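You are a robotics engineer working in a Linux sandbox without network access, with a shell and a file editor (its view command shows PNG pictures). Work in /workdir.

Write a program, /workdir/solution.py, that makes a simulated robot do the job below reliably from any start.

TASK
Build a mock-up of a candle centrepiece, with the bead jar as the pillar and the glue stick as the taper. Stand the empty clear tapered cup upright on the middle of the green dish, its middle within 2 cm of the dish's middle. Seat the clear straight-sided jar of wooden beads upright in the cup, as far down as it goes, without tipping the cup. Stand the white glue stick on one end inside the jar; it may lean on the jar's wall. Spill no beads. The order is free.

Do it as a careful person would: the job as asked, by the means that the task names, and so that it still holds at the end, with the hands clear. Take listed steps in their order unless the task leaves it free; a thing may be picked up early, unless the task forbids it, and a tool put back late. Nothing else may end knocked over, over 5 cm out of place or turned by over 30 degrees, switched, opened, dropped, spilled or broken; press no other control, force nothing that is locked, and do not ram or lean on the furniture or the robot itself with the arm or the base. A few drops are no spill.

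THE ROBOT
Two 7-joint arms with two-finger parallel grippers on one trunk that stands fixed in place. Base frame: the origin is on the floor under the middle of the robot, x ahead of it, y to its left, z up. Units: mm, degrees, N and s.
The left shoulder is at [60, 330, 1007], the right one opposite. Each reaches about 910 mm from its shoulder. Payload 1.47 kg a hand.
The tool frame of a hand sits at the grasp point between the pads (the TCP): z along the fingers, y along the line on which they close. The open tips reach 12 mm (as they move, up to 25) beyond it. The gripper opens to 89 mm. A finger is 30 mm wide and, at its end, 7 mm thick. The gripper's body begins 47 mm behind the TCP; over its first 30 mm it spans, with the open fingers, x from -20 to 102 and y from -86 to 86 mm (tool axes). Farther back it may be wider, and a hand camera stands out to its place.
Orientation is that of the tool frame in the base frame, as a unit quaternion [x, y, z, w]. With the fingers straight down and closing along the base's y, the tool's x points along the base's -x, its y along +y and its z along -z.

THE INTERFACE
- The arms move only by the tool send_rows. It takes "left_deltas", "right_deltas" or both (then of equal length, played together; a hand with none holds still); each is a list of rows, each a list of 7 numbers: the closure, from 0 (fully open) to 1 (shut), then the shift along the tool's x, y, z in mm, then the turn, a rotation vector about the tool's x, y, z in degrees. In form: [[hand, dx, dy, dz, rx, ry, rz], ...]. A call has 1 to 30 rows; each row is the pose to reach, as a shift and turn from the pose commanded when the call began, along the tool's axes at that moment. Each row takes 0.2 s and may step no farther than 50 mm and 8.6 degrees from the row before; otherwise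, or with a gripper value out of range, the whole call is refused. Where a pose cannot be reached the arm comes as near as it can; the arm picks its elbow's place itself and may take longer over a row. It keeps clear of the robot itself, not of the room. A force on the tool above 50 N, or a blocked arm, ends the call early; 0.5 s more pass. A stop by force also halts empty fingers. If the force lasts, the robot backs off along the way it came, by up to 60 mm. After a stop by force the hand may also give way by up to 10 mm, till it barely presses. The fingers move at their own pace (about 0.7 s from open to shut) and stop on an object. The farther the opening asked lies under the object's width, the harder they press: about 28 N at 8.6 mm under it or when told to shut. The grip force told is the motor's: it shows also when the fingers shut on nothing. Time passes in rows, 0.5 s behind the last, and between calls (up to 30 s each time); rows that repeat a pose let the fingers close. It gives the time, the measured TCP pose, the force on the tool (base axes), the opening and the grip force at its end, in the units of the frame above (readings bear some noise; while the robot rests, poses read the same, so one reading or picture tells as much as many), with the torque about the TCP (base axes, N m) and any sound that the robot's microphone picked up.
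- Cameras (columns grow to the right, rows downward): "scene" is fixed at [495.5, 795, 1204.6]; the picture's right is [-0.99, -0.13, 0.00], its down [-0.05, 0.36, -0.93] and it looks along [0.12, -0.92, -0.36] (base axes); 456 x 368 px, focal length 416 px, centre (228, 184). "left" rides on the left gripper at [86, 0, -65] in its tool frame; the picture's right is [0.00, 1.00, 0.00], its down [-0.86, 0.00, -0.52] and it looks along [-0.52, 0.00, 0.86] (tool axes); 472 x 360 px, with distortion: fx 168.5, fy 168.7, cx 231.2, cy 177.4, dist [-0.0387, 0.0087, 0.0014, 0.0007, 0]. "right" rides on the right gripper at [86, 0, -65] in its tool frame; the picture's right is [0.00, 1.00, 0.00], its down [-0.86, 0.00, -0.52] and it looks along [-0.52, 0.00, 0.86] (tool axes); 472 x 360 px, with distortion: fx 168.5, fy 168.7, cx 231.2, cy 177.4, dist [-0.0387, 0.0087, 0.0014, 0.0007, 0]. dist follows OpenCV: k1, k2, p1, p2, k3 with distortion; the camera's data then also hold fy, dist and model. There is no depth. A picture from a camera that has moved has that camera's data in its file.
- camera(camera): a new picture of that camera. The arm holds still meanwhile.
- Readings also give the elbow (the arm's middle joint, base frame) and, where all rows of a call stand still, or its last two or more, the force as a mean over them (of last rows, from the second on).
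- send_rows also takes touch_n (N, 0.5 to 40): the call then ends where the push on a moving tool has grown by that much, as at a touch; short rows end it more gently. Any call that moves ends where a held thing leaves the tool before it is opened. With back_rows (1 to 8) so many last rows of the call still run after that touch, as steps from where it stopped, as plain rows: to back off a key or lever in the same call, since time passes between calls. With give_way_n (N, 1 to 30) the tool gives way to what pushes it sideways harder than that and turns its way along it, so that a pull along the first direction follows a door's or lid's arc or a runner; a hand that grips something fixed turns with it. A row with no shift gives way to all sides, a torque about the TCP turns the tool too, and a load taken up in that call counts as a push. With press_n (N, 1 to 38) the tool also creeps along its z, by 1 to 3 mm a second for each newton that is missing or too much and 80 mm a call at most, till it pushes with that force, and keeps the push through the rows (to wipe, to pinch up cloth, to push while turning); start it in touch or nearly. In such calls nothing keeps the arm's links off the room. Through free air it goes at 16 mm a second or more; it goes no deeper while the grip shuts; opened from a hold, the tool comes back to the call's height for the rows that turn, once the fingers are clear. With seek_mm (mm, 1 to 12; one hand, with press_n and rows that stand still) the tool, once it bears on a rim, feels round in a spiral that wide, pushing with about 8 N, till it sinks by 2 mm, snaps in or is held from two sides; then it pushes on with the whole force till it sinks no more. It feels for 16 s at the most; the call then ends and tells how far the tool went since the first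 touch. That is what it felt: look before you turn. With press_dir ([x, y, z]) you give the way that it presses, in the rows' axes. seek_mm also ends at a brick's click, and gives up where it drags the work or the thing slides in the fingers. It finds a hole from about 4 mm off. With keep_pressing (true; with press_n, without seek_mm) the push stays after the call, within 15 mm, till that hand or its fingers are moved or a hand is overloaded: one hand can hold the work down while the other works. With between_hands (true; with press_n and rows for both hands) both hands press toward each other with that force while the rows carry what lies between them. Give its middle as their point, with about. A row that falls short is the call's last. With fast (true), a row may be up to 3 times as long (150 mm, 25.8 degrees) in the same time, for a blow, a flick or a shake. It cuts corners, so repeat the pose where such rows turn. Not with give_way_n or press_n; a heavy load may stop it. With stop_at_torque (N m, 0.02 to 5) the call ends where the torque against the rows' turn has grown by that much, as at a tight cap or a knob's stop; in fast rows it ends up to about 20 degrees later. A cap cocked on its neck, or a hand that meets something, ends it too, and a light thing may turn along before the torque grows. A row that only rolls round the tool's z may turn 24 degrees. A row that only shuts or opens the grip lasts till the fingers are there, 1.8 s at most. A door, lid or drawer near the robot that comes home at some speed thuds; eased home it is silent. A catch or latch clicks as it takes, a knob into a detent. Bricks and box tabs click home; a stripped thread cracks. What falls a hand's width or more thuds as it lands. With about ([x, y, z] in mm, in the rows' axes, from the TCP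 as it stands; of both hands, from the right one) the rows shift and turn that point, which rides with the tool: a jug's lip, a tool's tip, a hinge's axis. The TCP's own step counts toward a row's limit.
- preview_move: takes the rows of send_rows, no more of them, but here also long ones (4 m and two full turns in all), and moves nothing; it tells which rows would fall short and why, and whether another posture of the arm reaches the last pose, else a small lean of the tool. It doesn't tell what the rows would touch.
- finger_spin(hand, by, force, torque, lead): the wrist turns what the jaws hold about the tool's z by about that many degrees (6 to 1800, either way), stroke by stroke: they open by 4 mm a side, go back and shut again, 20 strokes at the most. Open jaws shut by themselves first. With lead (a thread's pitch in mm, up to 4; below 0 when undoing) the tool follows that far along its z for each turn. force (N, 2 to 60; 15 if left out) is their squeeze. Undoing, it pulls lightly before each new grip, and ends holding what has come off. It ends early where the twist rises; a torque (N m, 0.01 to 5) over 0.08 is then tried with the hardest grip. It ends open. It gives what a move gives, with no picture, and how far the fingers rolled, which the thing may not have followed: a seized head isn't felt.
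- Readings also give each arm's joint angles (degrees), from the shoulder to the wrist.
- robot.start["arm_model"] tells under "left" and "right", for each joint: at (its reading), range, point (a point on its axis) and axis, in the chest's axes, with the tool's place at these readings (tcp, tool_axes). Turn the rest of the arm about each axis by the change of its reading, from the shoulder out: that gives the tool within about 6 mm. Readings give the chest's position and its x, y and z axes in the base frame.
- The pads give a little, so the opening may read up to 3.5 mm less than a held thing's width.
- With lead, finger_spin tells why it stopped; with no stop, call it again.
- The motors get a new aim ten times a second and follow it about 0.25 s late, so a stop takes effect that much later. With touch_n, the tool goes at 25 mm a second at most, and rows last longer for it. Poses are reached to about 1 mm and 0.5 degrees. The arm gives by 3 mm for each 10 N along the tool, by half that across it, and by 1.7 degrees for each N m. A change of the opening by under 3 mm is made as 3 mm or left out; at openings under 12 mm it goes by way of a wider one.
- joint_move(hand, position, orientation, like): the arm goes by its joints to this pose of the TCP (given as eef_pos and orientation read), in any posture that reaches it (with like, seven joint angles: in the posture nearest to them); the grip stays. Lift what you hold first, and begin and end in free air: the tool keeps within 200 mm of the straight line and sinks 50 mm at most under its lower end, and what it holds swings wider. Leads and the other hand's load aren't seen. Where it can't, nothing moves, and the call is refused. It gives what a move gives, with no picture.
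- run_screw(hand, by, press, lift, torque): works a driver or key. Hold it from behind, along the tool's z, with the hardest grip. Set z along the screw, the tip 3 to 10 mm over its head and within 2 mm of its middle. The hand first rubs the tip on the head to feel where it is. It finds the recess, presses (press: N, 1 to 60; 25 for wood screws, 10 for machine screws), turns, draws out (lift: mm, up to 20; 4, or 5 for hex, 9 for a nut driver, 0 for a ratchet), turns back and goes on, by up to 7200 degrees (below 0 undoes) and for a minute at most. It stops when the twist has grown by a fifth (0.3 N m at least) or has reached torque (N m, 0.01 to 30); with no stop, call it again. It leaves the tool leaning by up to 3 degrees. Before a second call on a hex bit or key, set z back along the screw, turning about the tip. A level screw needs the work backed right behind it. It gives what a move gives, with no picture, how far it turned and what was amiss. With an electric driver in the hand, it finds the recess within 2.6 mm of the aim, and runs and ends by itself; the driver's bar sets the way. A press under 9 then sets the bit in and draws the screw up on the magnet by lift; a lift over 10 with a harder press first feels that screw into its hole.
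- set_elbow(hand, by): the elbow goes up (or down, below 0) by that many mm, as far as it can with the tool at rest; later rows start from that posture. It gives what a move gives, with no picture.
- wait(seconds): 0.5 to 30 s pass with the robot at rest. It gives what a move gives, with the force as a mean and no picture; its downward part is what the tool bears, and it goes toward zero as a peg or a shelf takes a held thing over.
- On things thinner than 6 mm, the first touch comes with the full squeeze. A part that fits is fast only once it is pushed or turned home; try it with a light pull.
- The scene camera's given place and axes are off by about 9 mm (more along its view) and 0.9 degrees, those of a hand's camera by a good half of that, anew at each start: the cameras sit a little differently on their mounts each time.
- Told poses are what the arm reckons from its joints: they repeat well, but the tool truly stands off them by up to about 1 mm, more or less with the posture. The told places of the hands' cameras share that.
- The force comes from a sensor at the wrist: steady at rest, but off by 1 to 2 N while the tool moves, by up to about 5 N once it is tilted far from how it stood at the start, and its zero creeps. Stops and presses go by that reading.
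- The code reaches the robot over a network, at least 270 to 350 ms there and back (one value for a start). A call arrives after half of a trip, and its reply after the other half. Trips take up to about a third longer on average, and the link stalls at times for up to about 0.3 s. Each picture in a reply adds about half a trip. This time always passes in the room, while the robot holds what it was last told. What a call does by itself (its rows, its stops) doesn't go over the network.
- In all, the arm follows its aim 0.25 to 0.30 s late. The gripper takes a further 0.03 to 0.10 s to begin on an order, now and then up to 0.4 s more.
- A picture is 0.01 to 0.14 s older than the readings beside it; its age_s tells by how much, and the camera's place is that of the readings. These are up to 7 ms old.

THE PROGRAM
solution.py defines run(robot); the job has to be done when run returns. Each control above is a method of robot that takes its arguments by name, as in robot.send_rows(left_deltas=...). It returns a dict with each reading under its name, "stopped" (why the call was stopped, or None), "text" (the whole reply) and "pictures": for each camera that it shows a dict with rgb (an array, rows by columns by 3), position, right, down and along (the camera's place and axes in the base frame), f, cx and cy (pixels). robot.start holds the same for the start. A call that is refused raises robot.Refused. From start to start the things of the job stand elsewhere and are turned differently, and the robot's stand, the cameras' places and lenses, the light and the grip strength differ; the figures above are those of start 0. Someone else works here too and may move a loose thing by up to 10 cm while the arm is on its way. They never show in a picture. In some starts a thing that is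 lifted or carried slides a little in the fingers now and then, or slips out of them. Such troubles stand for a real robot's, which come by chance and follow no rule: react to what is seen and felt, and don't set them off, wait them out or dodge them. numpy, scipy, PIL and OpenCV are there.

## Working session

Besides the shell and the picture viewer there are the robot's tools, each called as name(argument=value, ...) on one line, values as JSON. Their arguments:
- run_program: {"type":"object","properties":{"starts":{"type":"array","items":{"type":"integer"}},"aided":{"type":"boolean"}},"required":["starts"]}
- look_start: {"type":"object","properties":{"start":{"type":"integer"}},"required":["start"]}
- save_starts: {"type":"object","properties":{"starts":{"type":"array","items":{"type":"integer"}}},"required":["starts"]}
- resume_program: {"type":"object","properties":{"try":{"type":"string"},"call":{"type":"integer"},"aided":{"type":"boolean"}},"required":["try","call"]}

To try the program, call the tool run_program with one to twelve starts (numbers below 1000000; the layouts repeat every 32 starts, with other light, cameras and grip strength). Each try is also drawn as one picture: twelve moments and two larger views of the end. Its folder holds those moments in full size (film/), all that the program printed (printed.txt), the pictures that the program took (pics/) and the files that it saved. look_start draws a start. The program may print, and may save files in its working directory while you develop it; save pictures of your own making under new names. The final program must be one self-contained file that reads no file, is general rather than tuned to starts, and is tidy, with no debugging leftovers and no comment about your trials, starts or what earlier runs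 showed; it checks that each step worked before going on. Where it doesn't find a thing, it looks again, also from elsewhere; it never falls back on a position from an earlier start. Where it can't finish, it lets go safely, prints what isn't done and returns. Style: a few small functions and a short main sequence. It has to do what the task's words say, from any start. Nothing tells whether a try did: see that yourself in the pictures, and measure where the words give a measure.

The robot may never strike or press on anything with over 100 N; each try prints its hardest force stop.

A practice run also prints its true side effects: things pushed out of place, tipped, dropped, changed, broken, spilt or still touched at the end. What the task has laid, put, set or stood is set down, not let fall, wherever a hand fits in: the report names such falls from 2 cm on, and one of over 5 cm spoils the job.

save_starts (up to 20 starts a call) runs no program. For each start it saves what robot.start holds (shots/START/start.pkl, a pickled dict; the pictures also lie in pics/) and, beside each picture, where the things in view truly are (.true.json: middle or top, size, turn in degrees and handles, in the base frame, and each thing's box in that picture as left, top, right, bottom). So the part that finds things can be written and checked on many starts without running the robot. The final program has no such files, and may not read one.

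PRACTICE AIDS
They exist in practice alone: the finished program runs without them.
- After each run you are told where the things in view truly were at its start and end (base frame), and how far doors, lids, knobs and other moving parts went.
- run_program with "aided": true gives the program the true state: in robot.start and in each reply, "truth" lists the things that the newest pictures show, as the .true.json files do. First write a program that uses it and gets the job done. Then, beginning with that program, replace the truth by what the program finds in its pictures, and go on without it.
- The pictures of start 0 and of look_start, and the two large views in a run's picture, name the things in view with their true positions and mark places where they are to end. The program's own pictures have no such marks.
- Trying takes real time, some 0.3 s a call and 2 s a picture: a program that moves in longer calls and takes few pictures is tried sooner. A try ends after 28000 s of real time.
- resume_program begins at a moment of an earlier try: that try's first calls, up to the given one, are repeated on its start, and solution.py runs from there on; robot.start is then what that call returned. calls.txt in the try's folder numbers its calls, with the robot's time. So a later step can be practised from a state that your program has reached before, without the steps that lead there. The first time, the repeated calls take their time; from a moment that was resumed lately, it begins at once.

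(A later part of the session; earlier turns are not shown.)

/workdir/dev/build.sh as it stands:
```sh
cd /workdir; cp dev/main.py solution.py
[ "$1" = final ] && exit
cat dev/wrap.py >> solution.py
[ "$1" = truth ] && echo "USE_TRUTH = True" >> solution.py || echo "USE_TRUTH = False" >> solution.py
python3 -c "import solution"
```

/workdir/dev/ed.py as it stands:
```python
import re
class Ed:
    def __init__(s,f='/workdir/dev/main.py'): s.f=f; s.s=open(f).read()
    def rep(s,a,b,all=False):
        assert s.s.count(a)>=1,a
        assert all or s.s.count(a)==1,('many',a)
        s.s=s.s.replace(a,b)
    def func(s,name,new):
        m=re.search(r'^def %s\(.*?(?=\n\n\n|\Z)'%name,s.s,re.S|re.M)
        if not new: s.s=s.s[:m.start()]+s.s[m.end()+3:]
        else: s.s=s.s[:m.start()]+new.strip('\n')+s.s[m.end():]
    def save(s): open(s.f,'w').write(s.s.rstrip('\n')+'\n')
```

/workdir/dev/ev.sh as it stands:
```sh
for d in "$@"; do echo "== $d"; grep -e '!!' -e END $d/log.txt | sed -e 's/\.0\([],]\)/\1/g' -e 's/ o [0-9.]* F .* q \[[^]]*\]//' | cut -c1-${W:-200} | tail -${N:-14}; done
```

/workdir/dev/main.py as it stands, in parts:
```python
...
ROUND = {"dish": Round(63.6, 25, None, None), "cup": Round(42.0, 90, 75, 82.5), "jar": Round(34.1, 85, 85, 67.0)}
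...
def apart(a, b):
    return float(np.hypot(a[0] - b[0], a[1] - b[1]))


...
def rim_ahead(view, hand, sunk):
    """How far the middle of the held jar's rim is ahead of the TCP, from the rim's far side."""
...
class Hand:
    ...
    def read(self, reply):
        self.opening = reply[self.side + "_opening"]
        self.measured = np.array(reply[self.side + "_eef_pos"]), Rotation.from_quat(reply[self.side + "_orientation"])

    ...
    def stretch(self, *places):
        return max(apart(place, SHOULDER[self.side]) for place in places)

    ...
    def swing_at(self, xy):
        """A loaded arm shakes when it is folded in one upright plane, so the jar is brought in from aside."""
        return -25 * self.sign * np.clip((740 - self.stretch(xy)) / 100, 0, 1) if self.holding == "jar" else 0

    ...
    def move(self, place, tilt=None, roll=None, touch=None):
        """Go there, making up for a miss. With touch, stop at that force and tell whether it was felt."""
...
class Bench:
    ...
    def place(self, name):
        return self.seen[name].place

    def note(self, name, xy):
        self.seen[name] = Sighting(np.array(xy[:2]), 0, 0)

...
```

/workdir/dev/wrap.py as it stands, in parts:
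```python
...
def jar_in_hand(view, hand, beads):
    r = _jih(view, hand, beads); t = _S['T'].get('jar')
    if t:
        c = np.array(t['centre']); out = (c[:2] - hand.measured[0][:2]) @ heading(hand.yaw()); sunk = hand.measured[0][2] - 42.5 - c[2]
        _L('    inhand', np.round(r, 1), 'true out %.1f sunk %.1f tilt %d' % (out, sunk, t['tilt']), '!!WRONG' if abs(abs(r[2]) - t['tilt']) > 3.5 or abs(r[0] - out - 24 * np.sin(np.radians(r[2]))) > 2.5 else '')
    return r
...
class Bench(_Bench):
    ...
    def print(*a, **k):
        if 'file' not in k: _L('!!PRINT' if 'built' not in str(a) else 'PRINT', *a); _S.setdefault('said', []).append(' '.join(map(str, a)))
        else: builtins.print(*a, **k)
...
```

```bash
cd /workdir && for d in runs/0{09,10,14,17,20}_*; do grep inhand $d/log.txt | sed -e "s/^ *[0-9.]* *inhand/${d:5}/" ; done | tr -s ' ' | cut -c1-80 | paste - - | column -t -s$'\t'
```

```text
bash: column: command not found
```

```bash
cd /workdir && for d in runs/0{09,10,14,17,20}_*; do grep inhand $d/log.txt | sed -e "s/^ *[0-9.]* *inhand/${d:6}/" -e 's/start//' -e 's/true out//' ; done | tr -s ' ' | cut -c1-70 | paste - - -
```

```text
09_10 [ 2. 2. -0.4] 0.9 sunk -0.2 tilt 1 	09_13 [ 1. -2. 0.9] 1.2 sunk 0.1 tilt 0 	09_2 [ 2. 4. -1.7] 2.0 sunk -2.1 tilt 0 
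09_29 [3. 4. 1.7] 1.6 sunk 2.5 tilt 2 	09_4 [2. 8. 2.1] 0.6 sunk 4.9 tilt 3 	09_9 [ 0. 2. -1.3] 0.2 sunk 0.2 tilt 1 
10_11 [1. 6. 0.] 0.6 sunk 1.3 tilt 1 	10_12 [ 0. 2. -0.4] 0.9 sunk 0.8 tilt 0 	10_13 [1. 0. 0.] 1.7 sunk 0.4 tilt 0 
10_14 [1. 0. 0.] 0.5 sunk 0.3 tilt 0 	10_15 [ 3. -2. 0.9] 2.3 sunk -0.7 tilt 0 	10_16 [ 0. 2. -0.9] 1.0 sunk 1.6 tilt 0 
10_17 [ 3. 2. -0.4] 3.1 sunk -0.1 tilt 0 	10_18 [ 0. 2. -0.4] 0.9 sunk 0.0 tilt 0 	10_19 [ 0. 2. -0.9] 0.5 sunk 0.2 tilt 0 
10_20 [ 0. 4. -1.7] 0.5 sunk -0.9 tilt 0 	14_14 [ 1. 2. -0.9] 1.5 sunk 0.0 tilt 0 	14_18 [0.5 0. 0. ] -0.6 sunk 0.2 tilt 0 
14_21 [4. 2. 3.8] 1.2 sunk 3.8 tilt 3 	14_21 [-1. 4. -0.9] -1.2 sunk 2.2 tilt 1 	14_22 [0. 0. 0.4] -0.7 sunk 0.0 tilt 1 
14_23 [3. 8. 1.7] 0.8 sunk 4.1 tilt 3 	14_24 [ 2. 4. -0.4] 1.3 sunk 0.2 tilt 1 	14_25 [0. 0. 0.] -0.3 sunk 0.0 tilt 0 
14_26 [ 3. -2. 0.4] 2.0 sunk -1.9 tilt 0 	14_27 [3. 8. 7.7] 1.0 sunk -7.9 tilt 1 !!WRONG	14_27 [1. 0. 0.] -0.2 sunk -0.4 tilt 0 
14_28 [ 1. 2. -0.4] 1.7 sunk -0.4 tilt 0 	14_30 [-1. 4. -1.3] -0.4 sunk 1.2 tilt 0 	14_31 [1. 0. 0.] 1.2 sunk 0.3 tilt 0 
17_27 [ 1. 2. -0.4] 1.4 sunk 0.8 tilt 0 	17_59 [-9.5 0. 0. ] 0.3 sunk 7.4 tilt 5 !!WRONG	20_1 [ 1. 0. -0.4] 1.9 sunk -0.5 tilt 0 
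20_11 [ 1. 6. -0.9] 1.8 sunk 0.0 tilt 1 	20_12 [0. 0. 0.] 1.1 sunk -0.7 tilt 0 	20_18 [ 0. 2. -0.9] 0.9 sunk -0.5 tilt 0 
20_20 [ 1. 4. -0.4] 1.3 sunk 0.7 tilt 0 	20_27 [ 1. -2. 0.9] 1.2 sunk -0.1 tilt 0 	20_29 [ 1. 4. -1.3] 1.2 sunk 0.3 tilt 0 
20_3 [0. 2. 0.4] 0.1 sunk -0.4 tilt 1 	20_30 [1. 8. 2.6] 0.4 sunk 4.4 tilt 4 	20_31 [ 1. 2. -0.4] 0.7 sunk 0.5 tilt 1 
20_4 [ 3. 18. 4.3] -0.4 sunk 10.4 tilt 6 	20_4 [ -3. 16. -10.6] -4.5 sunk 10.9 tilt 1 !!WRONG	20_59 [ 1. 2. -0.4] 1.8 sunk 1.1 tilt 0 
```

```bash
cd /workdir && grep -B5 -A5 '!!OFF' runs/020_start20/log.txt | cut -c1-170; grep -B8 -A3 'slipped' runs/020_start12/log.txt | cut -c1-200;  python3 - <<'E'
import sys; sys.path.insert(0,'dev')
from ed import Ed
e=Ed()
e.rep('''        if abs(lean) > 3:
            hand.move(hand.place, hand.tilt - lean)''','''        if lean > 2:
            hand.move(hand.place, hand.tilt - min(lean, 7))''')
e.rep('''    return ahead, sunk, np.degrees(np.arctan2(ahead - rim_ahead(view, hand, sunk), ROUND["jar"].height - 18))''','''    return ahead, sunk, np.degrees(np.arctan2(ahead + 1 - rim_ahead(view, hand, sunk), ROUND["jar"].height - 18))''')
e.rep('''    bench.seen["cup"] = cup
    return "jar"''','''    agreed = apart(cup.place, bench.place("cup")) < 7
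    bench.note("cup", (cup.place + bench.place("cup")) / 2 if agreed else cup.place)
    return "jar"''')
e.save()
E
```

```text
 138.0 #63 l move/set_down/jar_into_cup [608.4 357.2 886. ] o 65.9 F [-0.2, 0.0, -0.1] q [-77  29  67 141 -16  -9 -27] stopped in row 5 (left hand): the force on the tool
 139.4 #64 l jaws/set_down/jar_into_cup [608.4 357.2 886. ] o 88.9 F [-0.2, 0.1, -0.1] q [-77  29  67 141 -16  -9 -27]  
 141.7 #65 l move/set_down/jar_into_cup [568.3 372.9 928.4] o 88.9 F [-0.4, 0.1, 0.1] q [-136    4  137  150   24  -14  -21]  
 143.3 #66 l move/lift_to/park [568.8 374.1 959. ] o 88.9 F [-0.1, 0.0, -0.2] q [-172    7  175  148   39   -8  -34]  
 144.6 #67 l move/park/bring_round [564.1 377.2 961.6] o 88.9 F [-0.3, 0.2, -0.4] q [-175    9  176  149   35   -6  -31]  
 145.9 !!OFF [ 93.4 -40.2 -98.2] [ 471.  417. 1060.   25.    0.    0.]
 149.9 #69 l move/park/bring_round [ 471.1  417.2 1060.3] o 88.9 F [-0.3, 0.3, -0.1] q [-136   44  137  136  -42   60   32]  
 153.7 #70 l park/bring_round/build [ 471.2  417.3 1060.3] o 88.9 F [-0.2, 0.1, -0.4] q [-14 -30   2 139   1  47  -1]  
 156.0 #71 l move/look_over/follow [563.5 354.6 959.5] o 88.9 F [-0.1, 0.2, 0.0] q [  0  -9  -1 152   6  -8  -6]  
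 156.0 #72 pic 19_l_locate.follow
 156.0     find dish w140: ([608.2, 355.7], 0, 0.76) err [ 0.2 -0.3]
 281.2 #127 l move/pick_stick/bring_stick [684.2  22.3 944.4] o 88.5 F [-0.4, 0.1, -0.3] q [26 31  0 86  0 42 59]  
 285.6 #128 l move/pick_stick/bring_stick [674.   50.1 960. ] o 88.8 F [-0.2, 0.1, -0.1] q [ 29  47 -10  49   7  84 112]  
 287.3 #129 l jaws/pick_stick/bring_stick [673.9  50.1 959.5] o 33.6 F [-0.2, 0.1, 0.0] q [ 29  47 -10  49   7  84 112]  
 289.3 #130 l move/pick_stick/bring_stick [673.8  49.8 804.2] o 33.6 F [0.0, -0.2, 0.0] q [ 30  52  -9  67   8  62 110]  
 291.4 #131 l move/pick_stick/bring_stick [674.1  50.3 784.7] o 33.6 F [-0.3, 0.0, 1.0] q [ 30  54  -9  68   8  60 110] stopped in row 2 (left hand): the force on the tool changed by as much 
 292.4 #132 l move/pick_stick/bring_stick [674.   50.5 785.4] o 33.6 F [-0.1, 0.1, 0.2] q [ 30  53  -9  69   8  58 110]  
 293.9 #133 l jaws/grip/pick_stick [674.1  50.5 785.3] o 10.9 F [0.0, 0.1, 0.1] q [ 30  53  -9  69   8  58 110]  
 295.5 #134 l move/lift_to/pick_stick [673.5  50.2 840.6] o 1.1 F [-0.1, 0.0, 0.0] q [ 31  48 -10  67   8  64 111] stopped in row 4 (left hand): the held thing left the tool; the comman rel [-45.2  -0
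 295.5 !!PRINT Trying again: the stick slipped out of the fingers.
 296.7 #135 l jaws/clear_hand/build [673.7  50.3 840.9] o 16.0 F [-0.1, 0.0, -0.1] q [ 31  49 -10  67   8  64 111]  
 298.5 #136 l move/lift_to/clear_hand [673.6  50.5 959.8] o 16.5 F [0.0, 0.1, -0.2] q [ 30  46 -10  52   7  82 111]  
 300.2 #137 l jaws/clear_hand/build [673.6  50.4 959.8] o 88.8 F [-0.1, 0.0, 0.0] q [ 30  46 -10  52   7  82 111]  
```

```bash
cd /workdir && for s in 11 20 27 59 3 18; do echo "== $s"; grep -e 'jar_into_cup' -e 'park' runs/020_start$s/log.txt | grep -v pic | awk '/jar_into_cup/{f=1} f' | tail -n +2 | head -12 | sed -e 's/ o [0-9.]* F/ F/' -e 's/stopped.*//' -e 's/rel \[.*\]//' -e 's/\/[a-z_]*\/[a-z_]* / /' | cut -c1-130; done
```

```text
== 11
 131.0 #63 l move [617.3 250.3 964. ] F [-0.5, 0.2, -1.2] q [-82  29  86 135 -23   5 -19]   tilt 1
 134.4 #65 l move [580.2 395.2 963.5] F [-0.5, -0.1, -1.3] q [-111   30   97  143  -25    4  -16]   tilt 1
 136.6 #68 l move [580.3 396.1 958.3] F [-0.6, 0.1, -1.2] q [-110   29   96  143  -25    3  -16]   tilt 1
 140.8 #69 l move [580.3 395.9 886. ] F [-0.6, 0.2, 0.4] q [-89  28  71 145 -24 -10 -21] 
 142.2 #70 l jaws [580.3 395.9 886. ] F [-0.7, 0.1, -0.2] q [-89  28  71 145 -24 -10 -21]  
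 144.4 #71 l move [539.6 408.1 928.5] F [-0.4, -0.3, -0.1] q [-168    7  164  156   20  -14  -17]  
 147.0 #72 l move [539.6 408.5 960.5] F [-0.6, -0.1, -0.2] q [-99  25 112 139  91 -32 -92]  
 149.1 #73 l move [ 470.2  417.6 1059.5] F [-0.4, 0.2, -0.7] q [ -89   39  114  110  127  -71 -133]  
 154.8 #74 l park [ 470.6  416.7 1059.5] F [-0.3, -0.2, -0.3] q [-14 -30   2 139   1  46   0]  
 242.5 #122 l move/park [ 471.   417.8 1059.4] F [-0.5, 0.3, -0.7] q [-25 -31  11 138   9  47  -7]  
 243.9 #123 l park [ 471.3  417.6 1060.4] F [-0.8, 0.2, -0.5] q [-15 -30   3 138   2  47  -1]  
== 20
 129.1 #58 l move [646.6 211.1 963.4] F [-0.1, 0.4, -0.8] q [-66  29  76 128 -16   6 -24]   tilt 0
 132.4 #60 l move [608.1 356.2 963.2] F [-0.5, -0.2, -0.7] q [-98  28  91 138 -16   4 -23]   tilt 0
 133.9 #62 l move [607.8 356.8 955.4] F [-0.2, -0.1, -0.8] q [-96  28  89 139 -16   3 -24]   tilt 0
 138.0 #63 l move [608.4 357.2 886. ] F [-0.2, 0.0, -0.1] q [-77  29  67 141 -16  -9 -27] 
 139.4 #64 l jaws [608.4 357.2 886. ] F [-0.2, 0.1, -0.1] q [-77  29  67 141 -16  -9 -27]  
 141.7 #65 l move [568.3 372.9 928.4] F [-0.4, 0.1, 0.1] q [-136    4  137  150   24  -14  -21]  
 143.3 #66 l move [568.8 374.1 959. ] F [-0.1, 0.0, -0.2] q [-172    7  175  148   39   -8  -34]  
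 144.6 #67 l move [564.1 377.2 961.6] F [-0.3, 0.2, -0.4] q [-175    9  176  149   35   -6  -31]  
 149.9 #69 l move [ 471.1  417.2 1060.3] F [-0.3, 0.3, -0.1] q [-136   44  137  136  -42   60   32]  
 153.7 #70 l park [ 471.2  417.3 1060.3] F [-0.2, 0.1, -0.4] q [-14 -30   2 139   1  47  -1]  
 218.0 #96 l move/park [ 470.5  417.  1059.4] F [-0.4, -0.2, -0.3] q [  4 -31 -14 139 -11  47   9]  
 219.4 #97 l park [ 470.6  417.  1059.5] F [-0.1, 0.0, -0.1] q [-13 -30   1 139   1  46  -1]  
== 27
 246.2 #154 l move [626.  167.3 964.6] F [0.7, 0.3, -1.9] q [-67  38  80 127 -46  11  -1]   tilt 0
 249.4 #156 l move [626.2 317.1 963.4] F [0.7, -0.3, -1.7] q [-88  36  84 132 -45   9  -1]   tilt 0
 251.5 #159 l move [625.  316.9 949.9] F [0.9, -0.4, -1.9] q [-86  35  81 133 -46   7  -1]   tilt 0
 255.4 #160 l move [626.1 317.1 885.2] F [0.9, -0.3, -0.6] q [-69  33  60 133 -48  -6   0] 
 256.9 #161 l jaws [624.9 317.4 885. ] F [1.0, -0.5, -0.9] q [-69  32  59 134 -48  -6   0]  
 259.2 #162 l move [587.7 335.5 927.7] F [0.4, -1.4, -0.7] q [-35   0  36 148   6 -14  -4]  
 260.8 #163 l move [587.1 337.4 960.1] F [0.6, -0.8, -0.8] q [ -1  -5  -4 146 -22  -7  18]  
 263.2 #164 l move [ 469.9  417.2 1060.7] F [0.4, -0.9, -0.1] q [  6 -32 -15 139 -13  47  10]  
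 264.7 #165 l park [ 470.7  417.2 1060.2] F [0.4, -0.7, -0.1] q [-13 -30   1 139   1  46  -1]  
 333.4 #200 l move/park [ 470.8  417.6 1060.1] F [0.3, -0.9, -0.4] q [-16 -30   3 139   3  46  -2]  
 334.5 #201 l park [ 470.4  417.1 1060.1] F [0.3, -1.0, -0.2] q [-16 -30   3 139   3  46  -2]  
== 59
 267.4 #126 l move [623.4 167.5 964.2] F [0.2, 1.6, -2.3] q [-67  37  80 128 -46  10   0]   tilt 0
 270.6 #128 l move [625.6 317.3 963.6] F [0.2, 2.5, -2.1] q [-88  36  84 132 -47  10   1]   tilt 0
 272.3 #130 l move [624.2 317.6 954.5] F [0.3, 2.6, -2.1] q [-87  36  82 132 -48   8   1]   tilt 0
 276.4 #131 l move [625.4 317.4 886.4] F [0.6, 2.3, -0.5] q [-69  32  59 133 -51  -6   3] 
 277.6 #132 l jaws [625.4 317.4 886.3] F [0.7, 2.4, -1.1] q [-69  32  59 133 -51  -6   3]  
 279.9 #133 l move [586.4 336.6 928.4] F [0.7, 3.3, -0.5] q [-43   0  40 148  -8 -13   6]  
 281.5 #134 l move [586.8 336.4 960. ] F [0.7, 3.4, -1.0] q [ 10  -4 -18 144 -40  -7  34]  
 284.0 #135 l move [ 470.3  418.4 1059.1] F [0.0, 2.4, 0.0] q [ 19 -34 -26 138 -22  50  16]  
 285.7 #136 l park [ 470.9  417.4 1059.8] F [-0.2, 2.6, -0.3] q [-14 -30   1 139   1  47  -1]  
1260.2 #482 l move [666.4  87.4 959.6] F [-1.0, 0.4, 1.0] q [  21   39    2   62   -1   78 -116]  
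1265.1 #483 l move/park [ 569.7  252.9 1009.9] F [-0.9, 1.0, 0.9] q [ 20  -2 -12 116   0  54 -59]  
1270.0 #484 l move/park [ 472.2  417.6 1060.4] F [-1.1, 2.1, 1.1] q [ -1 -30  -9 138  -8  47   6]  
== 3
 148.5 #70 l move [585.9 121.5 892.9] F [-0.4, 1.0, 0.2] q [ -91  -31  104  128  102   44 -104]   tilt 0
 150.2 #71 l move [585.5 122.5 963.9] F [-0.3, 0.4, -0.2] q [-79 -25  90 127  88  43 -93]   tilt 0
 153.4 #73 l move [593.8 269.8 963.1] F [-0.8, 0.4, -0.3] q [-81 -23  79 133  87  40 -94]   tilt 1
 155.1 #75 l move [594.2 270.  954.3] F [-0.6, 0.4, 0.1] q [-83 -22  82 133  89  39 -96]   tilt 1
 159.0 #76 l move [594.1 269.8 885.4] F [-1.0, 0.5, 0.8] q [-102  -26  102  134  102   40 -108] 
 160.3 #77 l jaws [594.1 269.8 885.5] F [-0.7, 0.4, 0.6] q [-102  -26  102  134  102   40 -108]  
 162.6 #78 l move [558.6 291.4 928.5] F [-0.6, 0.1, 0.4] q [-71 -24  82 140 104  12 -83]  
 163.8 #79 l move [557.5 291.9 960.2] F [-0.8, 0.4, 0.2] q [-61 -26  71 142  90  14 -69]  
 166.5 #80 l move [ 470.5  417.6 1059.6] F [0.0, 0.5, 0.0] q [-69 -45  43 136  43  60 -34]  
 168.7 #81 l park [ 471.3  417.9 1059.9] F [-0.2, 0.4, 0.0] q [-14 -30   1 139   1  47  -1]  
 232.8 #106 l move/park [ 470.5  417.9 1059.4] F [-0.3, 0.0, -0.5] q [  6 -31 -15 139 -12  47   9]  
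 234.3 #107 l park [ 470.8  417.4 1059.6] F [0.0, 0.1, -0.1] q [-14 -30   1 139   1  47  -1]  
== 18
 160.7 #79 l move [697.7 167.4 963.9] F [-0.4, -0.8, -1.1] q [-42  30  57 115 -20   7 -14]   tilt 0
 163.9 #81 l move [675.6 316.3 964. ] F [0.2, -0.5, -0.8] q [-71  30  71 124 -17   7 -22]   tilt 0
 165.6 #83 l move [676.2 316.4 954.1] F [-0.5, -0.6, -0.9] q [-69  31  69 124 -17   6 -22]   tilt 0
 169.6 #84 l move [676.2 315.7 884.5] F [-0.1, -0.6, -0.2] q [-57  35  55 126 -20  -4 -23] 
 170.9 #85 l jaws [676.1 315.8 884.5] F [0.0, -0.5, -0.3] q [-57  35  55 126 -20  -4 -23]  
 173.8 #86 l move [637.7 335.2 927.3] F [0.7, 0.2, 0.0] q [ -2   8   5 138  14 -12 -13]  
 175.0 #87 l move [637.8 336.6 959. ] F [0.5, 0.6, -0.6] q [  1   4   0 136  13  -6 -12]  
 178.3 #88 l move [ 471.1  416.5 1060.9] F [0.3, 0.5, 0.1] q [  8 -32 -17 138 -14  48  11]  
 179.9 #89 l park [ 471.2  416.8 1059.6] F [0.4, 0.6, 0.1] q [-13 -30   1 139   1  46  -1]  
 190.8 #94 l move [ 697.5 -216.2  960.1] F [-0.5, -0.7, -0.4] q [ 35  54   9  59 -13  23   7]  
 196.7 #95 l move [ 470.   417.3 1060.7] F [0.4, 0.5, 0.0] q [ -6 -31  -5 139  -4  47   4]  
 197.9 #96 l park [ 471.5  417.  1060.2] F [0.2, 0.4, 0.2] q [-12 -30   0 139   0  47   0]  
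```

```bash
cd /workdir && python3 - <<'E'
import sys; sys.path.insert(0,'dev')
from ed import Ed
e=Ed()
e.rep('''        return -25 * self.sign * np.clip((740 - self.stretch(xy)) / 100, 0, 1) if self.holding == "jar" else 0''','''        return -25 * self.sign * np.clip((740 - self.stretch(xy)) / 100, 0, 1)''')
e.rep('''        end = np.r_[place, self.tilt if tilt is None else tilt, self.roll if roll is None else roll, self.swing_at(place)]
''','''        swing = self.swing_at(place) if self.holding == "jar" else self.swing if tilt is None else 0
        end = np.r_[place, self.tilt if tilt is None else tilt, self.roll if roll is None else roll, swing]
''')
e.save()
E
bash dev/build.sh dev
```

```text
(no output)
```

run_program(starts=[59,31,52,43,32,34,37,38,39,40,41,42], aided=true)

```text
start 59: the program ran to its end; ended at 274 s after 114 calls; force stops 0; side effects: none; picture: runs/021_start59/film.png
truly, at the start (base frame, mm): rinsing cup middle [626.0, 21.0, 805.0], turned 55.0 degrees; green dish middle [626.0, 317.0, 773.0], turned -80.0 degrees; bead jar middle [623.0, -364.0, 803.0], turned -90.0 degrees; glue stick middle [580.0, -200.0, 765.0], turned 0.0 degrees
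truly, at the end (base frame, mm): rinsing cup middle [628.0, 315.0, 809.0], turned 82.0 degrees; green dish middle [626.0, 317.0, 773.0], turned -80.0 degrees; bead jar middle [627.0, 315.0, 842.0], turned -26.0 degrees; glue stick middle [630.0, 331.0, 859.0], turned -27.0 degrees
The centrepiece is built.

start 31: the program ran to its end; ended at 349 s after 186 calls; force stops 0; side effects: none; picture: runs/021_start31/film.png
truly, at the start (base frame, mm): rinsing cup middle [742.0, 198.0, 805.0], turned 66.0 degrees; green dish middle [712.0, 330.0, 773.0], turned 3.0 degrees; bead jar middle [751.0, -344.0, 803.0], turned -168.0 degrees; glue stick middle [630.0, -200.0, 765.0], turned 0.0 degrees
truly, at the end (base frame, mm): rinsing cup middle [712.0, 331.0, 809.0], turned 71.0 degrees; green dish middle [712.0, 330.0, 773.0], turned 3.0 degrees; bead jar middle [712.0, 331.0, 843.0], turned -121.0 degrees; glue stick middle [696.0, 334.0, 859.0], turned 10.0 degrees
truly, parts that move: glue gun switch slides from 0 (shut) to 10 (open) mm: 0 at the start, 0 to 0 on the way, 0 at the end
The centrepiece is built.

start 52: the program ran to its end; ended at 212 s after 93 calls; force stops 0; side effects: none; picture: runs/021_start52/film.png
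truly, at the start (base frame, mm): rinsing cup middle [632.0, 79.0, 805.0], turned -85.0 degrees; green dish middle [608.0, 356.0, 773.0], turned -20.0 degrees; bead jar middle [725.0, -80.0, 803.0], turned 71.0 degrees; glue stick middle [580.0, -150.0, 765.0], turned 0.0 degrees
truly, at the end (base frame, mm): rinsing cup middle [609.0, 355.0, 809.0], turned -58.0 degrees; green dish middle [608.0, 356.0, 773.0], turned -20.0 degrees; bead jar middle [608.0, 355.0, 843.0], turned 80.0 degrees; glue stick middle [610.0, 341.0, 858.0], turned 15.0 degrees
The centrepiece is built.

start 43: the program ran to its end; ended at 310 s after 203 calls; force stops 0; side effects: none; picture: runs/021_start43/film.png
truly, at the start (base frame, mm): rinsing cup middle [565.0, -35.0, 805.0], turned -171.0 degrees; green dish middle [580.0, 394.0, 773.0], turned -167.0 degrees; bead jar middle [701.0, -82.0, 803.0], turned 132.0 degrees; glue stick middle [580.0, -200.0, 765.0], turned 0.0 degrees
truly, at the end (base frame, mm): rinsing cup middle [581.0, 394.0, 809.0], turned -125.0 degrees; green dish middle [580.0, 394.0, 773.0], turned -167.0 degrees; bead jar middle [581.0, 394.0, 843.0], turned 136.0 degrees; glue stick middle [594.0, 388.0, 858.0], turned -45.0 degrees
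The centrepiece is built.

start 32: the program ran to its end; ended at 222 s after 102 calls; force stops 0; side effects: none; picture: runs/021_start32/film.png
truly, at the start (base frame, mm): rinsing cup middle [755.0, -150.0, 805.0], turned 82.0 degrees; green dish middle [683.0, 239.0, 773.0], turned -112.0 degrees; bead jar middle [737.0, -289.0, 803.0], turned 48.0 degrees; glue stick middle [630.0, -200.0, 765.0], turned 0.0 degrees
truly, at the end (base frame, mm): rinsing cup middle [685.0, 240.0, 809.0], turned 109.0 degrees; green dish middle [683.0, 239.0, 773.0], turned -112.0 degrees; bead jar middle [685.0, 240.0, 842.0], turned 87.0 degrees; glue stick middle [671.0, 230.0, 858.0], turned 2.0 degrees
The centrepiece is built.

start 34: the program ran to its end; ended at 250 s after 113 calls; force stops 0; side effects: none; picture: runs/021_start34/film.png
truly, at the start (base frame, mm): rinsing cup middle [655.0, 2.0, 805.0], turned 141.0 degrees; green dish middle [686.0, 205.0, 773.0], turned -90.0 degrees; bead jar middle [721.0, -144.0, 803.0], turned 126.0 degrees; glue stick middle [630.0, -200.0, 765.0], turned 0.0 degrees
truly, at the end (base frame, mm): rinsing cup middle [689.0, 207.0, 809.0], turned 155.0 degrees; green dish middle [686.0, 205.0, 773.0], turned -90.0 degrees; bead jar middle [690.0, 207.0, 843.0], turned 120.0 degrees; glue stick middle [696.0, 192.0, 859.0], turned 9.0 degrees
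The centrepiece is built.

start 37: the program ran to its end; ended at 361 s after 173 calls; force stops 0; side effects: none; picture: runs/021_start37/film.png
truly, at the start (base frame, mm): rinsing cup middle [757.0, -25.0, 805.0], turned -75.0 degrees; green dish middle [669.0, 187.0, 773.0], turned 15.0 degrees; bead jar middle [632.0, -25.0, 803.0], turned -160.0 degrees; glue stick middle [630.0, -200.0, 765.0], turned 0.0 degrees
truly, at the end (base frame, mm): rinsing cup middle [671.0, 187.0, 809.0], turned -62.0 degrees; green dish middle [669.0, 187.0, 773.0], turned 15.0 degrees; bead jar middle [671.0, 189.0, 842.0], turned 148.0 degrees; glue stick middle [670.0, 176.0, 857.0], turned 39.0 degrees
The centrepiece is built.

start 38: the program ran to its end; ended at 286 s after 120 calls; force stops 0; side effects: none; picture: runs/021_start38/film.png
truly, at the start (base frame, mm): rinsing cup middle [712.0, 45.0, 805.0], turned 100.0 degrees; green dish middle [729.0, 330.0, 773.0], turned -48.0 degrees; bead jar middle [621.0, -69.0, 803.0], turned -133.0 degrees; glue stick middle [630.0, -200.0, 765.0], turned 0.0 degrees
truly, at the end (base frame, mm): rinsing cup middle [730.0, 331.0, 809.0], turned 127.0 degrees; green dish middle [729.0, 330.0, 773.0], turned -48.0 degrees; bead jar middle [730.0, 331.0, 843.0], turned -115.0 degrees; glue stick middle [714.0, 328.0, 860.0], turned 16.0 degrees
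The centrepiece is built.

start 39: the program ran to its end; ended at 205 s after 90 calls; force stops 0; side effects: none; picture: runs/021_start39/film.png
truly, at the start (base frame, mm): rinsing cup middle [726.0, 37.0, 805.0], turned -81.0 degrees; green dish middle [678.0, 191.0, 773.0], turned 84.0 degrees; bead jar middle [798.0, -312.0, 803.0], turned -113.0 degrees; glue stick middle [680.0, -150.0, 765.0], turned 0.0 degrees
truly, at the end (base frame, mm): rinsing cup middle [678.0, 192.0, 809.0], turned -69.0 degrees; green dish middle [678.0, 191.0, 773.0], turned 84.0 degrees; bead jar middle [678.0, 192.0, 843.0], turned -74.0 degrees; glue stick middle [663.0, 198.0, 859.0], turned 34.0 degrees
truly, parts that move: glue gun switch slides from 0 (shut) to 10 (open) mm: 0 at the start, 0 to 0 on the way, 0 at the end; glue gun trigger slides from 0 (shut) to 14 (open) mm: -0 at the start, -0 to -0 on the way, -0 at the end
The centrepiece is built.

start 40: the program ran to its end; ended at 430 s after 223 calls; force stops 0; side effects: none; picture: runs/021_start40/film.png
truly, at the start (base frame, mm): rinsing cup middle [721.0, 43.0, 805.0], turned 162.0 degrees; green dish middle [689.0, 259.0, 773.0], turned 76.0 degrees; bead jar middle [828.0, -176.0, 803.0], turned 109.0 degrees; glue stick middle [680.0, -150.0, 765.0], turned 0.0 degrees
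truly, at the end (base frame, mm): rinsing cup middle [689.0, 258.0, 809.0], turned 175.0 degrees; green dish middle [689.0, 259.0, 773.0], turned 76.0 degrees; bead jar middle [688.0, 258.0, 842.0], turned 119.0 degrees; glue stick middle [701.0, 254.0, 857.0], turned 21.0 degrees
The centrepiece is built.

start 41: the program ran to its end; ended at 254 s after 122 calls; force stops 0; side effects: none; picture: runs/021_start41/film.png
truly, at the start (base frame, mm): rinsing cup middle [715.0, -22.0, 805.0], turned -91.0 degrees; green dish middle [696.0, 166.0, 773.0], turned -169.0 degrees; bead jar middle [754.0, -345.0, 803.0], turned 108.0 degrees; glue stick middle [580.0, -200.0, 765.0], turned 0.0 degrees
truly, at the end (base frame, mm): rinsing cup middle [698.0, 169.0, 809.0], turned -76.0 degrees; green dish middle [696.0, 166.0, 773.0], turned -169.0 degrees; bead jar middle [698.0, 169.0, 843.0], turned 147.0 degrees; glue stick middle [689.0, 156.0, 859.0], turned -32.0 degrees
truly, parts that move: glue gun switch slides from 0 (shut) to 10 (open) mm: 0 at the start, 0 to 0 on the way, 0 at the end
The centrepiece is built.

start 42: the program ran to its end; ended at 333 s after 211 calls; force stops 0; side effects: none; picture: runs/021_start42/film.png
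truly, at the start (base frame, mm): rinsing cup middle [770.0, -71.0, 805.0], turned -10.0 degrees; green dish middle [723.0, 161.0, 773.0], turned 98.0 degrees; bead jar middle [817.0, -282.0, 803.0], turned -22.0 degrees; glue stick middle [680.0, -250.0, 765.0], turned 0.0 degrees
truly, at the end (base frame, mm): rinsing cup middle [727.0, 163.0, 809.0], turned 6.0 degrees; green dish middle [723.0, 161.0, 773.0], turned 98.0 degrees; bead jar middle [727.0, 163.0, 843.0], turned 11.0 degrees; glue stick middle [740.0, 172.0, 859.0], turned 39.0 degrees
The centrepiece is built.
```

```bash
cd /workdir && cat > dev/fin.sh <<'E'
for d in "$@"; do grep END $d/log.txt | python3 -c "
import sys,math
s=sys.stdin.read(); T=eval(s[s.index('{'):s.index('}')+1]); c,j,d,k=(T[x] for x in ('cup','jar','dish','stick'))
h=lambda a,b: round(math.dist(a[0][:2],b[0][:2]))
print('$d'[5:],'cup off',h(c,d),'tilt',c[1],'| jar off',h(j,c),'z',j[0][2],'tilt',j[1],'| stick',h(k,j),'tilt',min(k[1],180-k[1]),k[2])"; done
E
bash dev/fin.sh runs/021_*; N=10 W=175 bash dev/ev.sh runs/021_* | grep -v END
```

```text
021_start31 cup off 1 tilt 0 | jar off 0 z 843.0 tilt 1 | stick 16 tilt 19 [810.0, 909.0]
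021_start32 cup off 2 tilt 0 | jar off 0 z 842.0 tilt 0 | stick 17 tilt 18 [808.0, 908.0]
021_start34 cup off 4 tilt 0 | jar off 1 z 843.0 tilt 0 | stick 16 tilt 20 [809.0, 909.0]
021_start37 cup off 2 tilt 0 | jar off 2 z 842.0 tilt 3 | stick 13 tilt 19 [808.0, 907.0]
021_start38 cup off 1 tilt 0 | jar off 0 z 843.0 tilt 0 | stick 16 tilt 18 [811.0, 909.0]
021_start39 cup off 1 tilt 0 | jar off 0 z 843.0 tilt 0 | stick 16 tilt 20 [809.0, 908.0]
021_start40 cup off 1 tilt 0 | jar off 1 z 842.0 tilt 1 | stick 14 tilt 23 [809.0, 906.0]
021_start41 cup off 4 tilt 0 | jar off 0 z 843.0 tilt 0 | stick 16 tilt 17 [810.0, 909.0]
021_start42 cup off 4 tilt 0 | jar off 0 z 843.0 tilt 0 | stick 16 tilt 19 [809.0, 908.0]
021_start43 cup off 1 tilt 0 | jar off 0 z 843.0 tilt 0 | stick 14 tilt 22 [809.0, 908.0]
021_start52 cup off 1 tilt 0 | jar off 1 z 843.0 tilt 2 | stick 14 tilt 20 [809.0, 907.0]
021_start59 cup off 3 tilt 0 | jar off 1 z 842.0 tilt 1 | stick 16 tilt 18 [809.0, 908.0]
== runs/021_start31
  76.6 !!MOVED cup [742, 198, 805] -> [670, 179, 805] tilt 0 yaw 66.0 58.0 move/look_over/pick_round
  76.6 !!MOVED cup [670, 179, 805] -> [664, 177, 805] tilt 0 yaw 58.0 57.0 look_over/pick_round/bring_round
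  76.6     find cup w110: None !!MISSED
  76.6 !!PRINT Trying again: the cup is no longer there.
== runs/021_start32
== runs/021_start34
  75.6 !!MOVED cup [655, 2, 805] -> [722, -36, 805] tilt 0 yaw 141.0 137.0 move/look_over/pick_round
 125.0 !!PRINT Trying again: the jar slipped out of the fingers.
 152.4 #72 l move/carry/jar_into_cup [700.2  77.6 893.1]  rel [-31.9  -1.2  33.3] tilt 3 !!SLID jar [-2.8 -0.2  2. ]
 154.1 #73 l move/lift_to/jar_into_cup [700.   76.9 964.9]  rel [-36.4  -1.   35.5] tilt 5 !!SLID jar [-4.6  0.2  2.2]
== runs/021_start37
 118.7 !!PRINT Trying again: the jar slipped out of the fingers.
 142.9 #69 l move/carry/jar_into_cup [650.4  58.7 893.2] stopped in row 5 (left hand): the held thing left the tool; the comman rel [-56.8  16.6  70.8] tilt 0 !!SLID jar [-26.
 142.9 !!PRINT Trying again: the jar slipped out of the fingers.
 235.5 #114 r move/stand_stick/bring_stick [697.2  22.6 902.2] stopped in row 27 (right hand): the held thing left the tool; the comm rel [-66.5   1.1 124.7] tilt 90 !!SLID st
 235.5 !!PRINT Trying again: the stick slipped out of the fingers.
 335.3 #161 l move/stand_stick/bring_stick [712.5  27.6 904.7]  rel [-46.5  -0.2  22.4] tilt 41 !!SLID stick [0.3 0.4 2.6]
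== runs/021_start38
== runs/021_start39
== runs/021_start40
 259.0 #135 r move/stand_stick/bring_stick [725.3  64.7 894.2] stopped in row 22 (right hand): the held thing left the tool; the comm rel [-82.7  -1.   99.2] tilt 90 !!SLID st
 259.0 !!PRINT Trying again: the stick slipped out of the fingers.
 310.8 #163 l move/lay_stick/bring_stick [684.4  -0.2 840.4] stopped in row 3 (left hand): the held thing left the tool; the comman rel [22.5 -0.  74.8] tilt 90 !!SLID stick [
 310.8 !!PRINT Trying again: the stick slipped out of the fingers.
 351.5 !!PRINT Trying again: the stick slipped out of the fingers.
== runs/021_start41
  83.9 !!MOVED cup [715, -22, 805] -> [652, -28, 805] tilt 0 yaw -91.0 -94.0 move/look_over/pick_round
  83.9 !!MOVED cup [652, -28, 805] -> [637, -29, 805] tilt 0 yaw -94.0 -94.0 look_over/pick_round/bring_round
  83.9     find cup w110: None !!MISSED
  83.9 !!PRINT Trying again: the cup is no longer there.
== runs/021_start42
== runs/021_start43
 138.5 #90 l move/carry/jar_into_cup [672.1  20.3 893.1] stopped in row 8 (left hand): the held thing left the tool; the comman rel [-39.1  28.9  88.3] tilt 0 !!SLID jar [-11.
 138.5 !!PRINT Trying again: the jar slipped out of the fingers.
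 176.9 #122 l move/carry/jar_into_cup [612.9 268.2 892.5]  rel [-30.7  -0.3  32.3] tilt 3 !!SLID jar [-1.5 -1.   2. ]
 178.6 #123 l move/lift_to/jar_into_cup [612.7 268.5 964. ]  rel [-37.3  -0.   36.3] tilt 7 !!SLID jar [-6.6  0.3  4. ]
 245.0 #160 l move/stand_stick/bring_stick [626.7 217.6 901.4] stopped in row 17 (left hand): the held thing left the tool; the comma rel [-80.9  -0.4 110.1] tilt 90 !!SLID st
 245.0 !!PRINT Trying again: the stick slipped out of the fingers.
 296.4 #193 l move/stand_stick/bring_stick [558.3 390.2 903.6]  rel [-45.9   0.7  21.4] tilt 180 !!SLID stick [ 0.6 -0.4  2.5]
== runs/021_start52
== runs/021_start59
```

run_program(starts=[45,46,47,48,49,51,53,54,55,56,57,58], aided=true)

```text
start 45: the program ran to its end; ended at 279 s after 122 calls; force stops 0; side effects: none; picture: runs/022_start45/film.png
truly, at the start (base frame, mm): rinsing cup middle [715.0, -17.0, 805.0], turned -174.0 degrees; green dish middle [739.0, 279.0, 773.0], turned -123.0 degrees; bead jar middle [723.0, -185.0, 803.0], turned -174.0 degrees; glue stick middle [630.0, -200.0, 765.0], turned 0.0 degrees
truly, at the end (base frame, mm): rinsing cup middle [741.0, 282.0, 809.0], turned -151.0 degrees; green dish middle [739.0, 279.0, 773.0], turned -123.0 degrees; bead jar middle [742.0, 282.0, 842.0], turned -154.0 degrees; glue stick middle [746.0, 300.0, 859.0], turned 14.0 degrees
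The centrepiece is built.

start 46: the program ran to its end; ended at 215 s after 99 calls; force stops 0; side effects: none; picture: runs/022_start46/film.png
truly, at the start (base frame, mm): rinsing cup middle [621.0, 55.0, 805.0], turned -75.0 degrees; green dish middle [691.0, 206.0, 773.0], turned 63.0 degrees; bead jar middle [767.0, -273.0, 803.0], turned 24.0 degrees; glue stick middle [630.0, -200.0, 765.0], turned 0.0 degrees
truly, at the end (base frame, mm): rinsing cup middle [693.0, 208.0, 809.0], turned -60.0 degrees; green dish middle [691.0, 206.0, 773.0], turned 63.0 degrees; bead jar middle [693.0, 208.0, 843.0], turned 60.0 degrees; glue stick middle [684.0, 196.0, 859.0], turned 24.0 degrees
The centrepiece is built.

start 47: the program ran to its end; ended at 244 s after 111 calls; force stops 0; side effects: none; picture: runs/022_start47/film.png
truly, at the start (base frame, mm): rinsing cup middle [684.0, 4.0, 805.0], turned 44.0 degrees; green dish middle [700.0, 208.0, 773.0], turned -137.0 degrees; bead jar middle [768.0, -351.0, 803.0], turned 127.0 degrees; glue stick middle [630.0, -250.0, 765.0], turned 0.0 degrees
truly, at the end (base frame, mm): rinsing cup middle [701.0, 207.0, 809.0], turned 61.0 degrees; green dish middle [700.0, 208.0, 773.0], turned -137.0 degrees; bead jar middle [701.0, 206.0, 843.0], turned 175.0 degrees; glue stick middle [684.0, 200.0, 860.0], turned 31.0 degrees
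The centrepiece is built.

start 48: the program ran to its end; ended at 220 s after 107 calls; force stops 0; side effects: none; picture: runs/022_start48/film.png
truly, at the start (base frame, mm): rinsing cup middle [691.0, -35.0, 805.0], turned -15.0 degrees; green dish middle [724.0, 183.0, 773.0], turned 167.0 degrees; bead jar middle [860.0, -337.0, 803.0], turned -46.0 degrees; glue stick middle [680.0, -200.0, 765.0], turned 0.0 degrees
truly, at the end (base frame, mm): rinsing cup middle [725.0, 184.0, 809.0], turned 3.0 degrees; green dish middle [724.0, 183.0, 773.0], turned 167.0 degrees; bead jar middle [725.0, 184.0, 843.0], turned -7.0 degrees; glue stick middle [718.0, 168.0, 860.0], turned 19.0 degrees
The centrepiece is built.

start 49: the program ran to its end; ended at 208 s after 92 calls; force stops 0; side effects: none; picture: runs/022_start49/film.png
truly, at the start (base frame, mm): rinsing cup middle [699.0, -16.0, 805.0], turned 147.0 degrees; green dish middle [697.0, 201.0, 773.0], turned -3.0 degrees; bead jar middle [717.0, -178.0, 803.0], turned 72.0 degrees; glue stick middle [630.0, -200.0, 765.0], turned 0.0 degrees
truly, at the end (base frame, mm): rinsing cup middle [699.0, 202.0, 809.0], turned 164.0 degrees; green dish middle [697.0, 201.0, 773.0], turned -3.0 degrees; bead jar middle [699.0, 202.0, 843.0], turned 99.0 degrees; glue stick middle [716.0, 200.0, 860.0], turned 24.0 degrees
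The centrepiece is built.

start 51: the program ran to its end; ended at 426 s after 205 calls; force stops 0; side effects: none; picture: runs/022_start51/film.png
truly, at the start (base frame, mm): rinsing cup middle [661.0, -28.0, 805.0], turned 46.0 degrees; green dish middle [695.0, 268.0, 773.0], turned -51.0 degrees; bead jar middle [806.0, -197.0, 803.0], turned 6.0 degrees; glue stick middle [680.0, -150.0, 765.0], turned 0.0 degrees
truly, at the end (base frame, mm): rinsing cup middle [699.0, 268.0, 809.0], turned 72.0 degrees; green dish middle [695.0, 268.0, 773.0], turned -51.0 degrees; bead jar middle [699.0, 268.0, 843.0], turned 25.0 degrees; glue stick middle [715.0, 266.0, 859.0], turned 57.0 degrees
The centrepiece is built.

start 53: the program ran to its end; ended at 285 s after 124 calls; force stops 0; side effects: none; picture: runs/022_start53/film.png
truly, at the start (base frame, mm): rinsing cup middle [704.0, 28.0, 805.0], turned 176.0 degrees; green dish middle [731.0, 197.0, 773.0], turned -54.0 degrees; bead jar middle [781.0, -370.0, 803.0], turned 88.0 degrees; glue stick middle [630.0, -200.0, 765.0], turned 0.0 degrees
truly, at the end (base frame, mm): rinsing cup middle [732.0, 196.0, 809.0], turned -166.0 degrees; green dish middle [731.0, 197.0, 773.0], turned -54.0 degrees; bead jar middle [732.0, 195.0, 843.0], turned 135.0 degrees; glue stick middle [724.0, 181.0, 859.0], turned 29.0 degrees
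truly, parts that move: glue gun switch slides from 0 (shut) to 10 (open) mm: 0 at the start, 0 to 0 on the way, 0 at the end; glue gun trigger slides from 0 (shut) to 14 (open) mm: -0 at the start, -0 to -0 on the way, -0 at the end
The centrepiece is built.

start 54: the program ran to its end; ended at 226 s after 105 calls; force stops 0; side effects: none; picture: runs/022_start54/film.png
truly, at the start (base frame, mm): rinsing cup middle [673.0, 27.0, 805.0], turned 177.0 degrees; green dish middle [684.0, 233.0, 773.0], turned 136.0 degrees; bead jar middle [698.0, -196.0, 803.0], turned 96.0 degrees; glue stick middle [630.0, -200.0, 765.0], turned 0.0 degrees
truly, at the end (base frame, mm): rinsing cup middle [684.0, 233.0, 809.0], turned -161.0 degrees; green dish middle [684.0, 233.0, 773.0], turned 136.0 degrees; bead jar middle [684.0, 233.0, 843.0], turned 102.0 degrees; glue stick middle [679.0, 218.0, 859.0], turned 42.0 degrees
The centrepiece is built.

start 55: the program ran to its end; ended at 212 s after 90 calls; force stops 0; side effects: none; picture: runs/022_start55/film.png
truly, at the start (base frame, mm): rinsing cup middle [763.0, -64.0, 805.0], turned -21.0 degrees; green dish middle [737.0, 161.0, 773.0], turned 78.0 degrees; bead jar middle [694.0, -264.0, 803.0], turned -158.0 degrees; glue stick middle [630.0, -200.0, 765.0], turned 0.0 degrees
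truly, at the end (base frame, mm): rinsing cup middle [731.0, 159.0, 809.0], turned -7.0 degrees; green dish middle [737.0, 161.0, 773.0], turned 78.0 degrees; bead jar middle [731.0, 158.0, 843.0], turned -129.0 degrees; glue stick middle [740.0, 161.0, 859.0], turned 57.0 degrees
The centrepiece is built.

start 56: the program ran to its end; ended at 201 s after 90 calls; force stops 0; side effects: none; picture: runs/022_start56/film.png
truly, at the start (base frame, mm): rinsing cup middle [837.0, -118.0, 805.0], turned 116.0 degrees; green dish middle [750.0, 70.0, 773.0], turned -106.0 degrees; bead jar middle [800.0, -319.0, 803.0], turned 157.0 degrees; glue stick middle [680.0, -150.0, 765.0], turned 0.0 degrees
truly, at the end (base frame, mm): rinsing cup middle [753.0, 71.0, 809.0], turned 131.0 degrees; green dish middle [750.0, 70.0, 773.0], turned -106.0 degrees; bead jar middle [753.0, 71.0, 843.0], turned -174.0 degrees; glue stick middle [768.0, 71.0, 860.0], turned 66.0 degrees
truly, parts that move: glue gun switch slides from 0 (shut) to 10 (open) mm: 0 at the start, 0 to 0 on the way, 0 at the end; glue gun trigger slides from 0 (shut) to 14 (open) mm: -0 at the start, -0 to -0 on the way, -0 at the end
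The centrepiece is built.

start 57: the program ran to its end; ended at 406 s after 199 calls; force stops 0; side effects: none; picture: runs/022_start57/film.png
truly, at the start (base frame, mm): rinsing cup middle [679.0, -13.0, 805.0], turned 79.0 degrees; green dish middle [706.0, 261.0, 773.0], turned 14.0 degrees; bead jar middle [772.0, -330.0, 803.0], turned -19.0 degrees; glue stick middle [630.0, -200.0, 765.0], turned 0.0 degrees
truly, at the end (base frame, mm): rinsing cup middle [709.0, 261.0, 809.0], turned 102.0 degrees; green dish middle [706.0, 261.0, 773.0], turned 14.0 degrees; bead jar middle [709.0, 261.0, 843.0], turned -10.0 degrees; glue stick middle [702.0, 274.0, 858.0], turned 27.0 degrees
The centrepiece is built.

start 58: the program ran to its end; ended at 255 s after 124 calls; force stops 0; side effects: none; picture: runs/022_start58/film.png
truly, at the start (base frame, mm): rinsing cup middle [722.0, -56.0, 805.0], turned 116.0 degrees; green dish middle [689.0, 198.0, 773.0], turned -27.0 degrees; bead jar middle [601.0, 52.0, 803.0], turned 166.0 degrees; glue stick middle [630.0, -150.0, 765.0], turned 0.0 degrees
truly, at the end (base frame, mm): rinsing cup middle [690.0, 196.0, 809.0], turned 141.0 degrees; green dish middle [689.0, 198.0, 773.0], turned -27.0 degrees; bead jar middle [690.0, 196.0, 843.0], turned 158.0 degrees; glue stick middle [704.0, 188.0, 859.0], turned 71.0 degrees
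The centrepiece is built.
```

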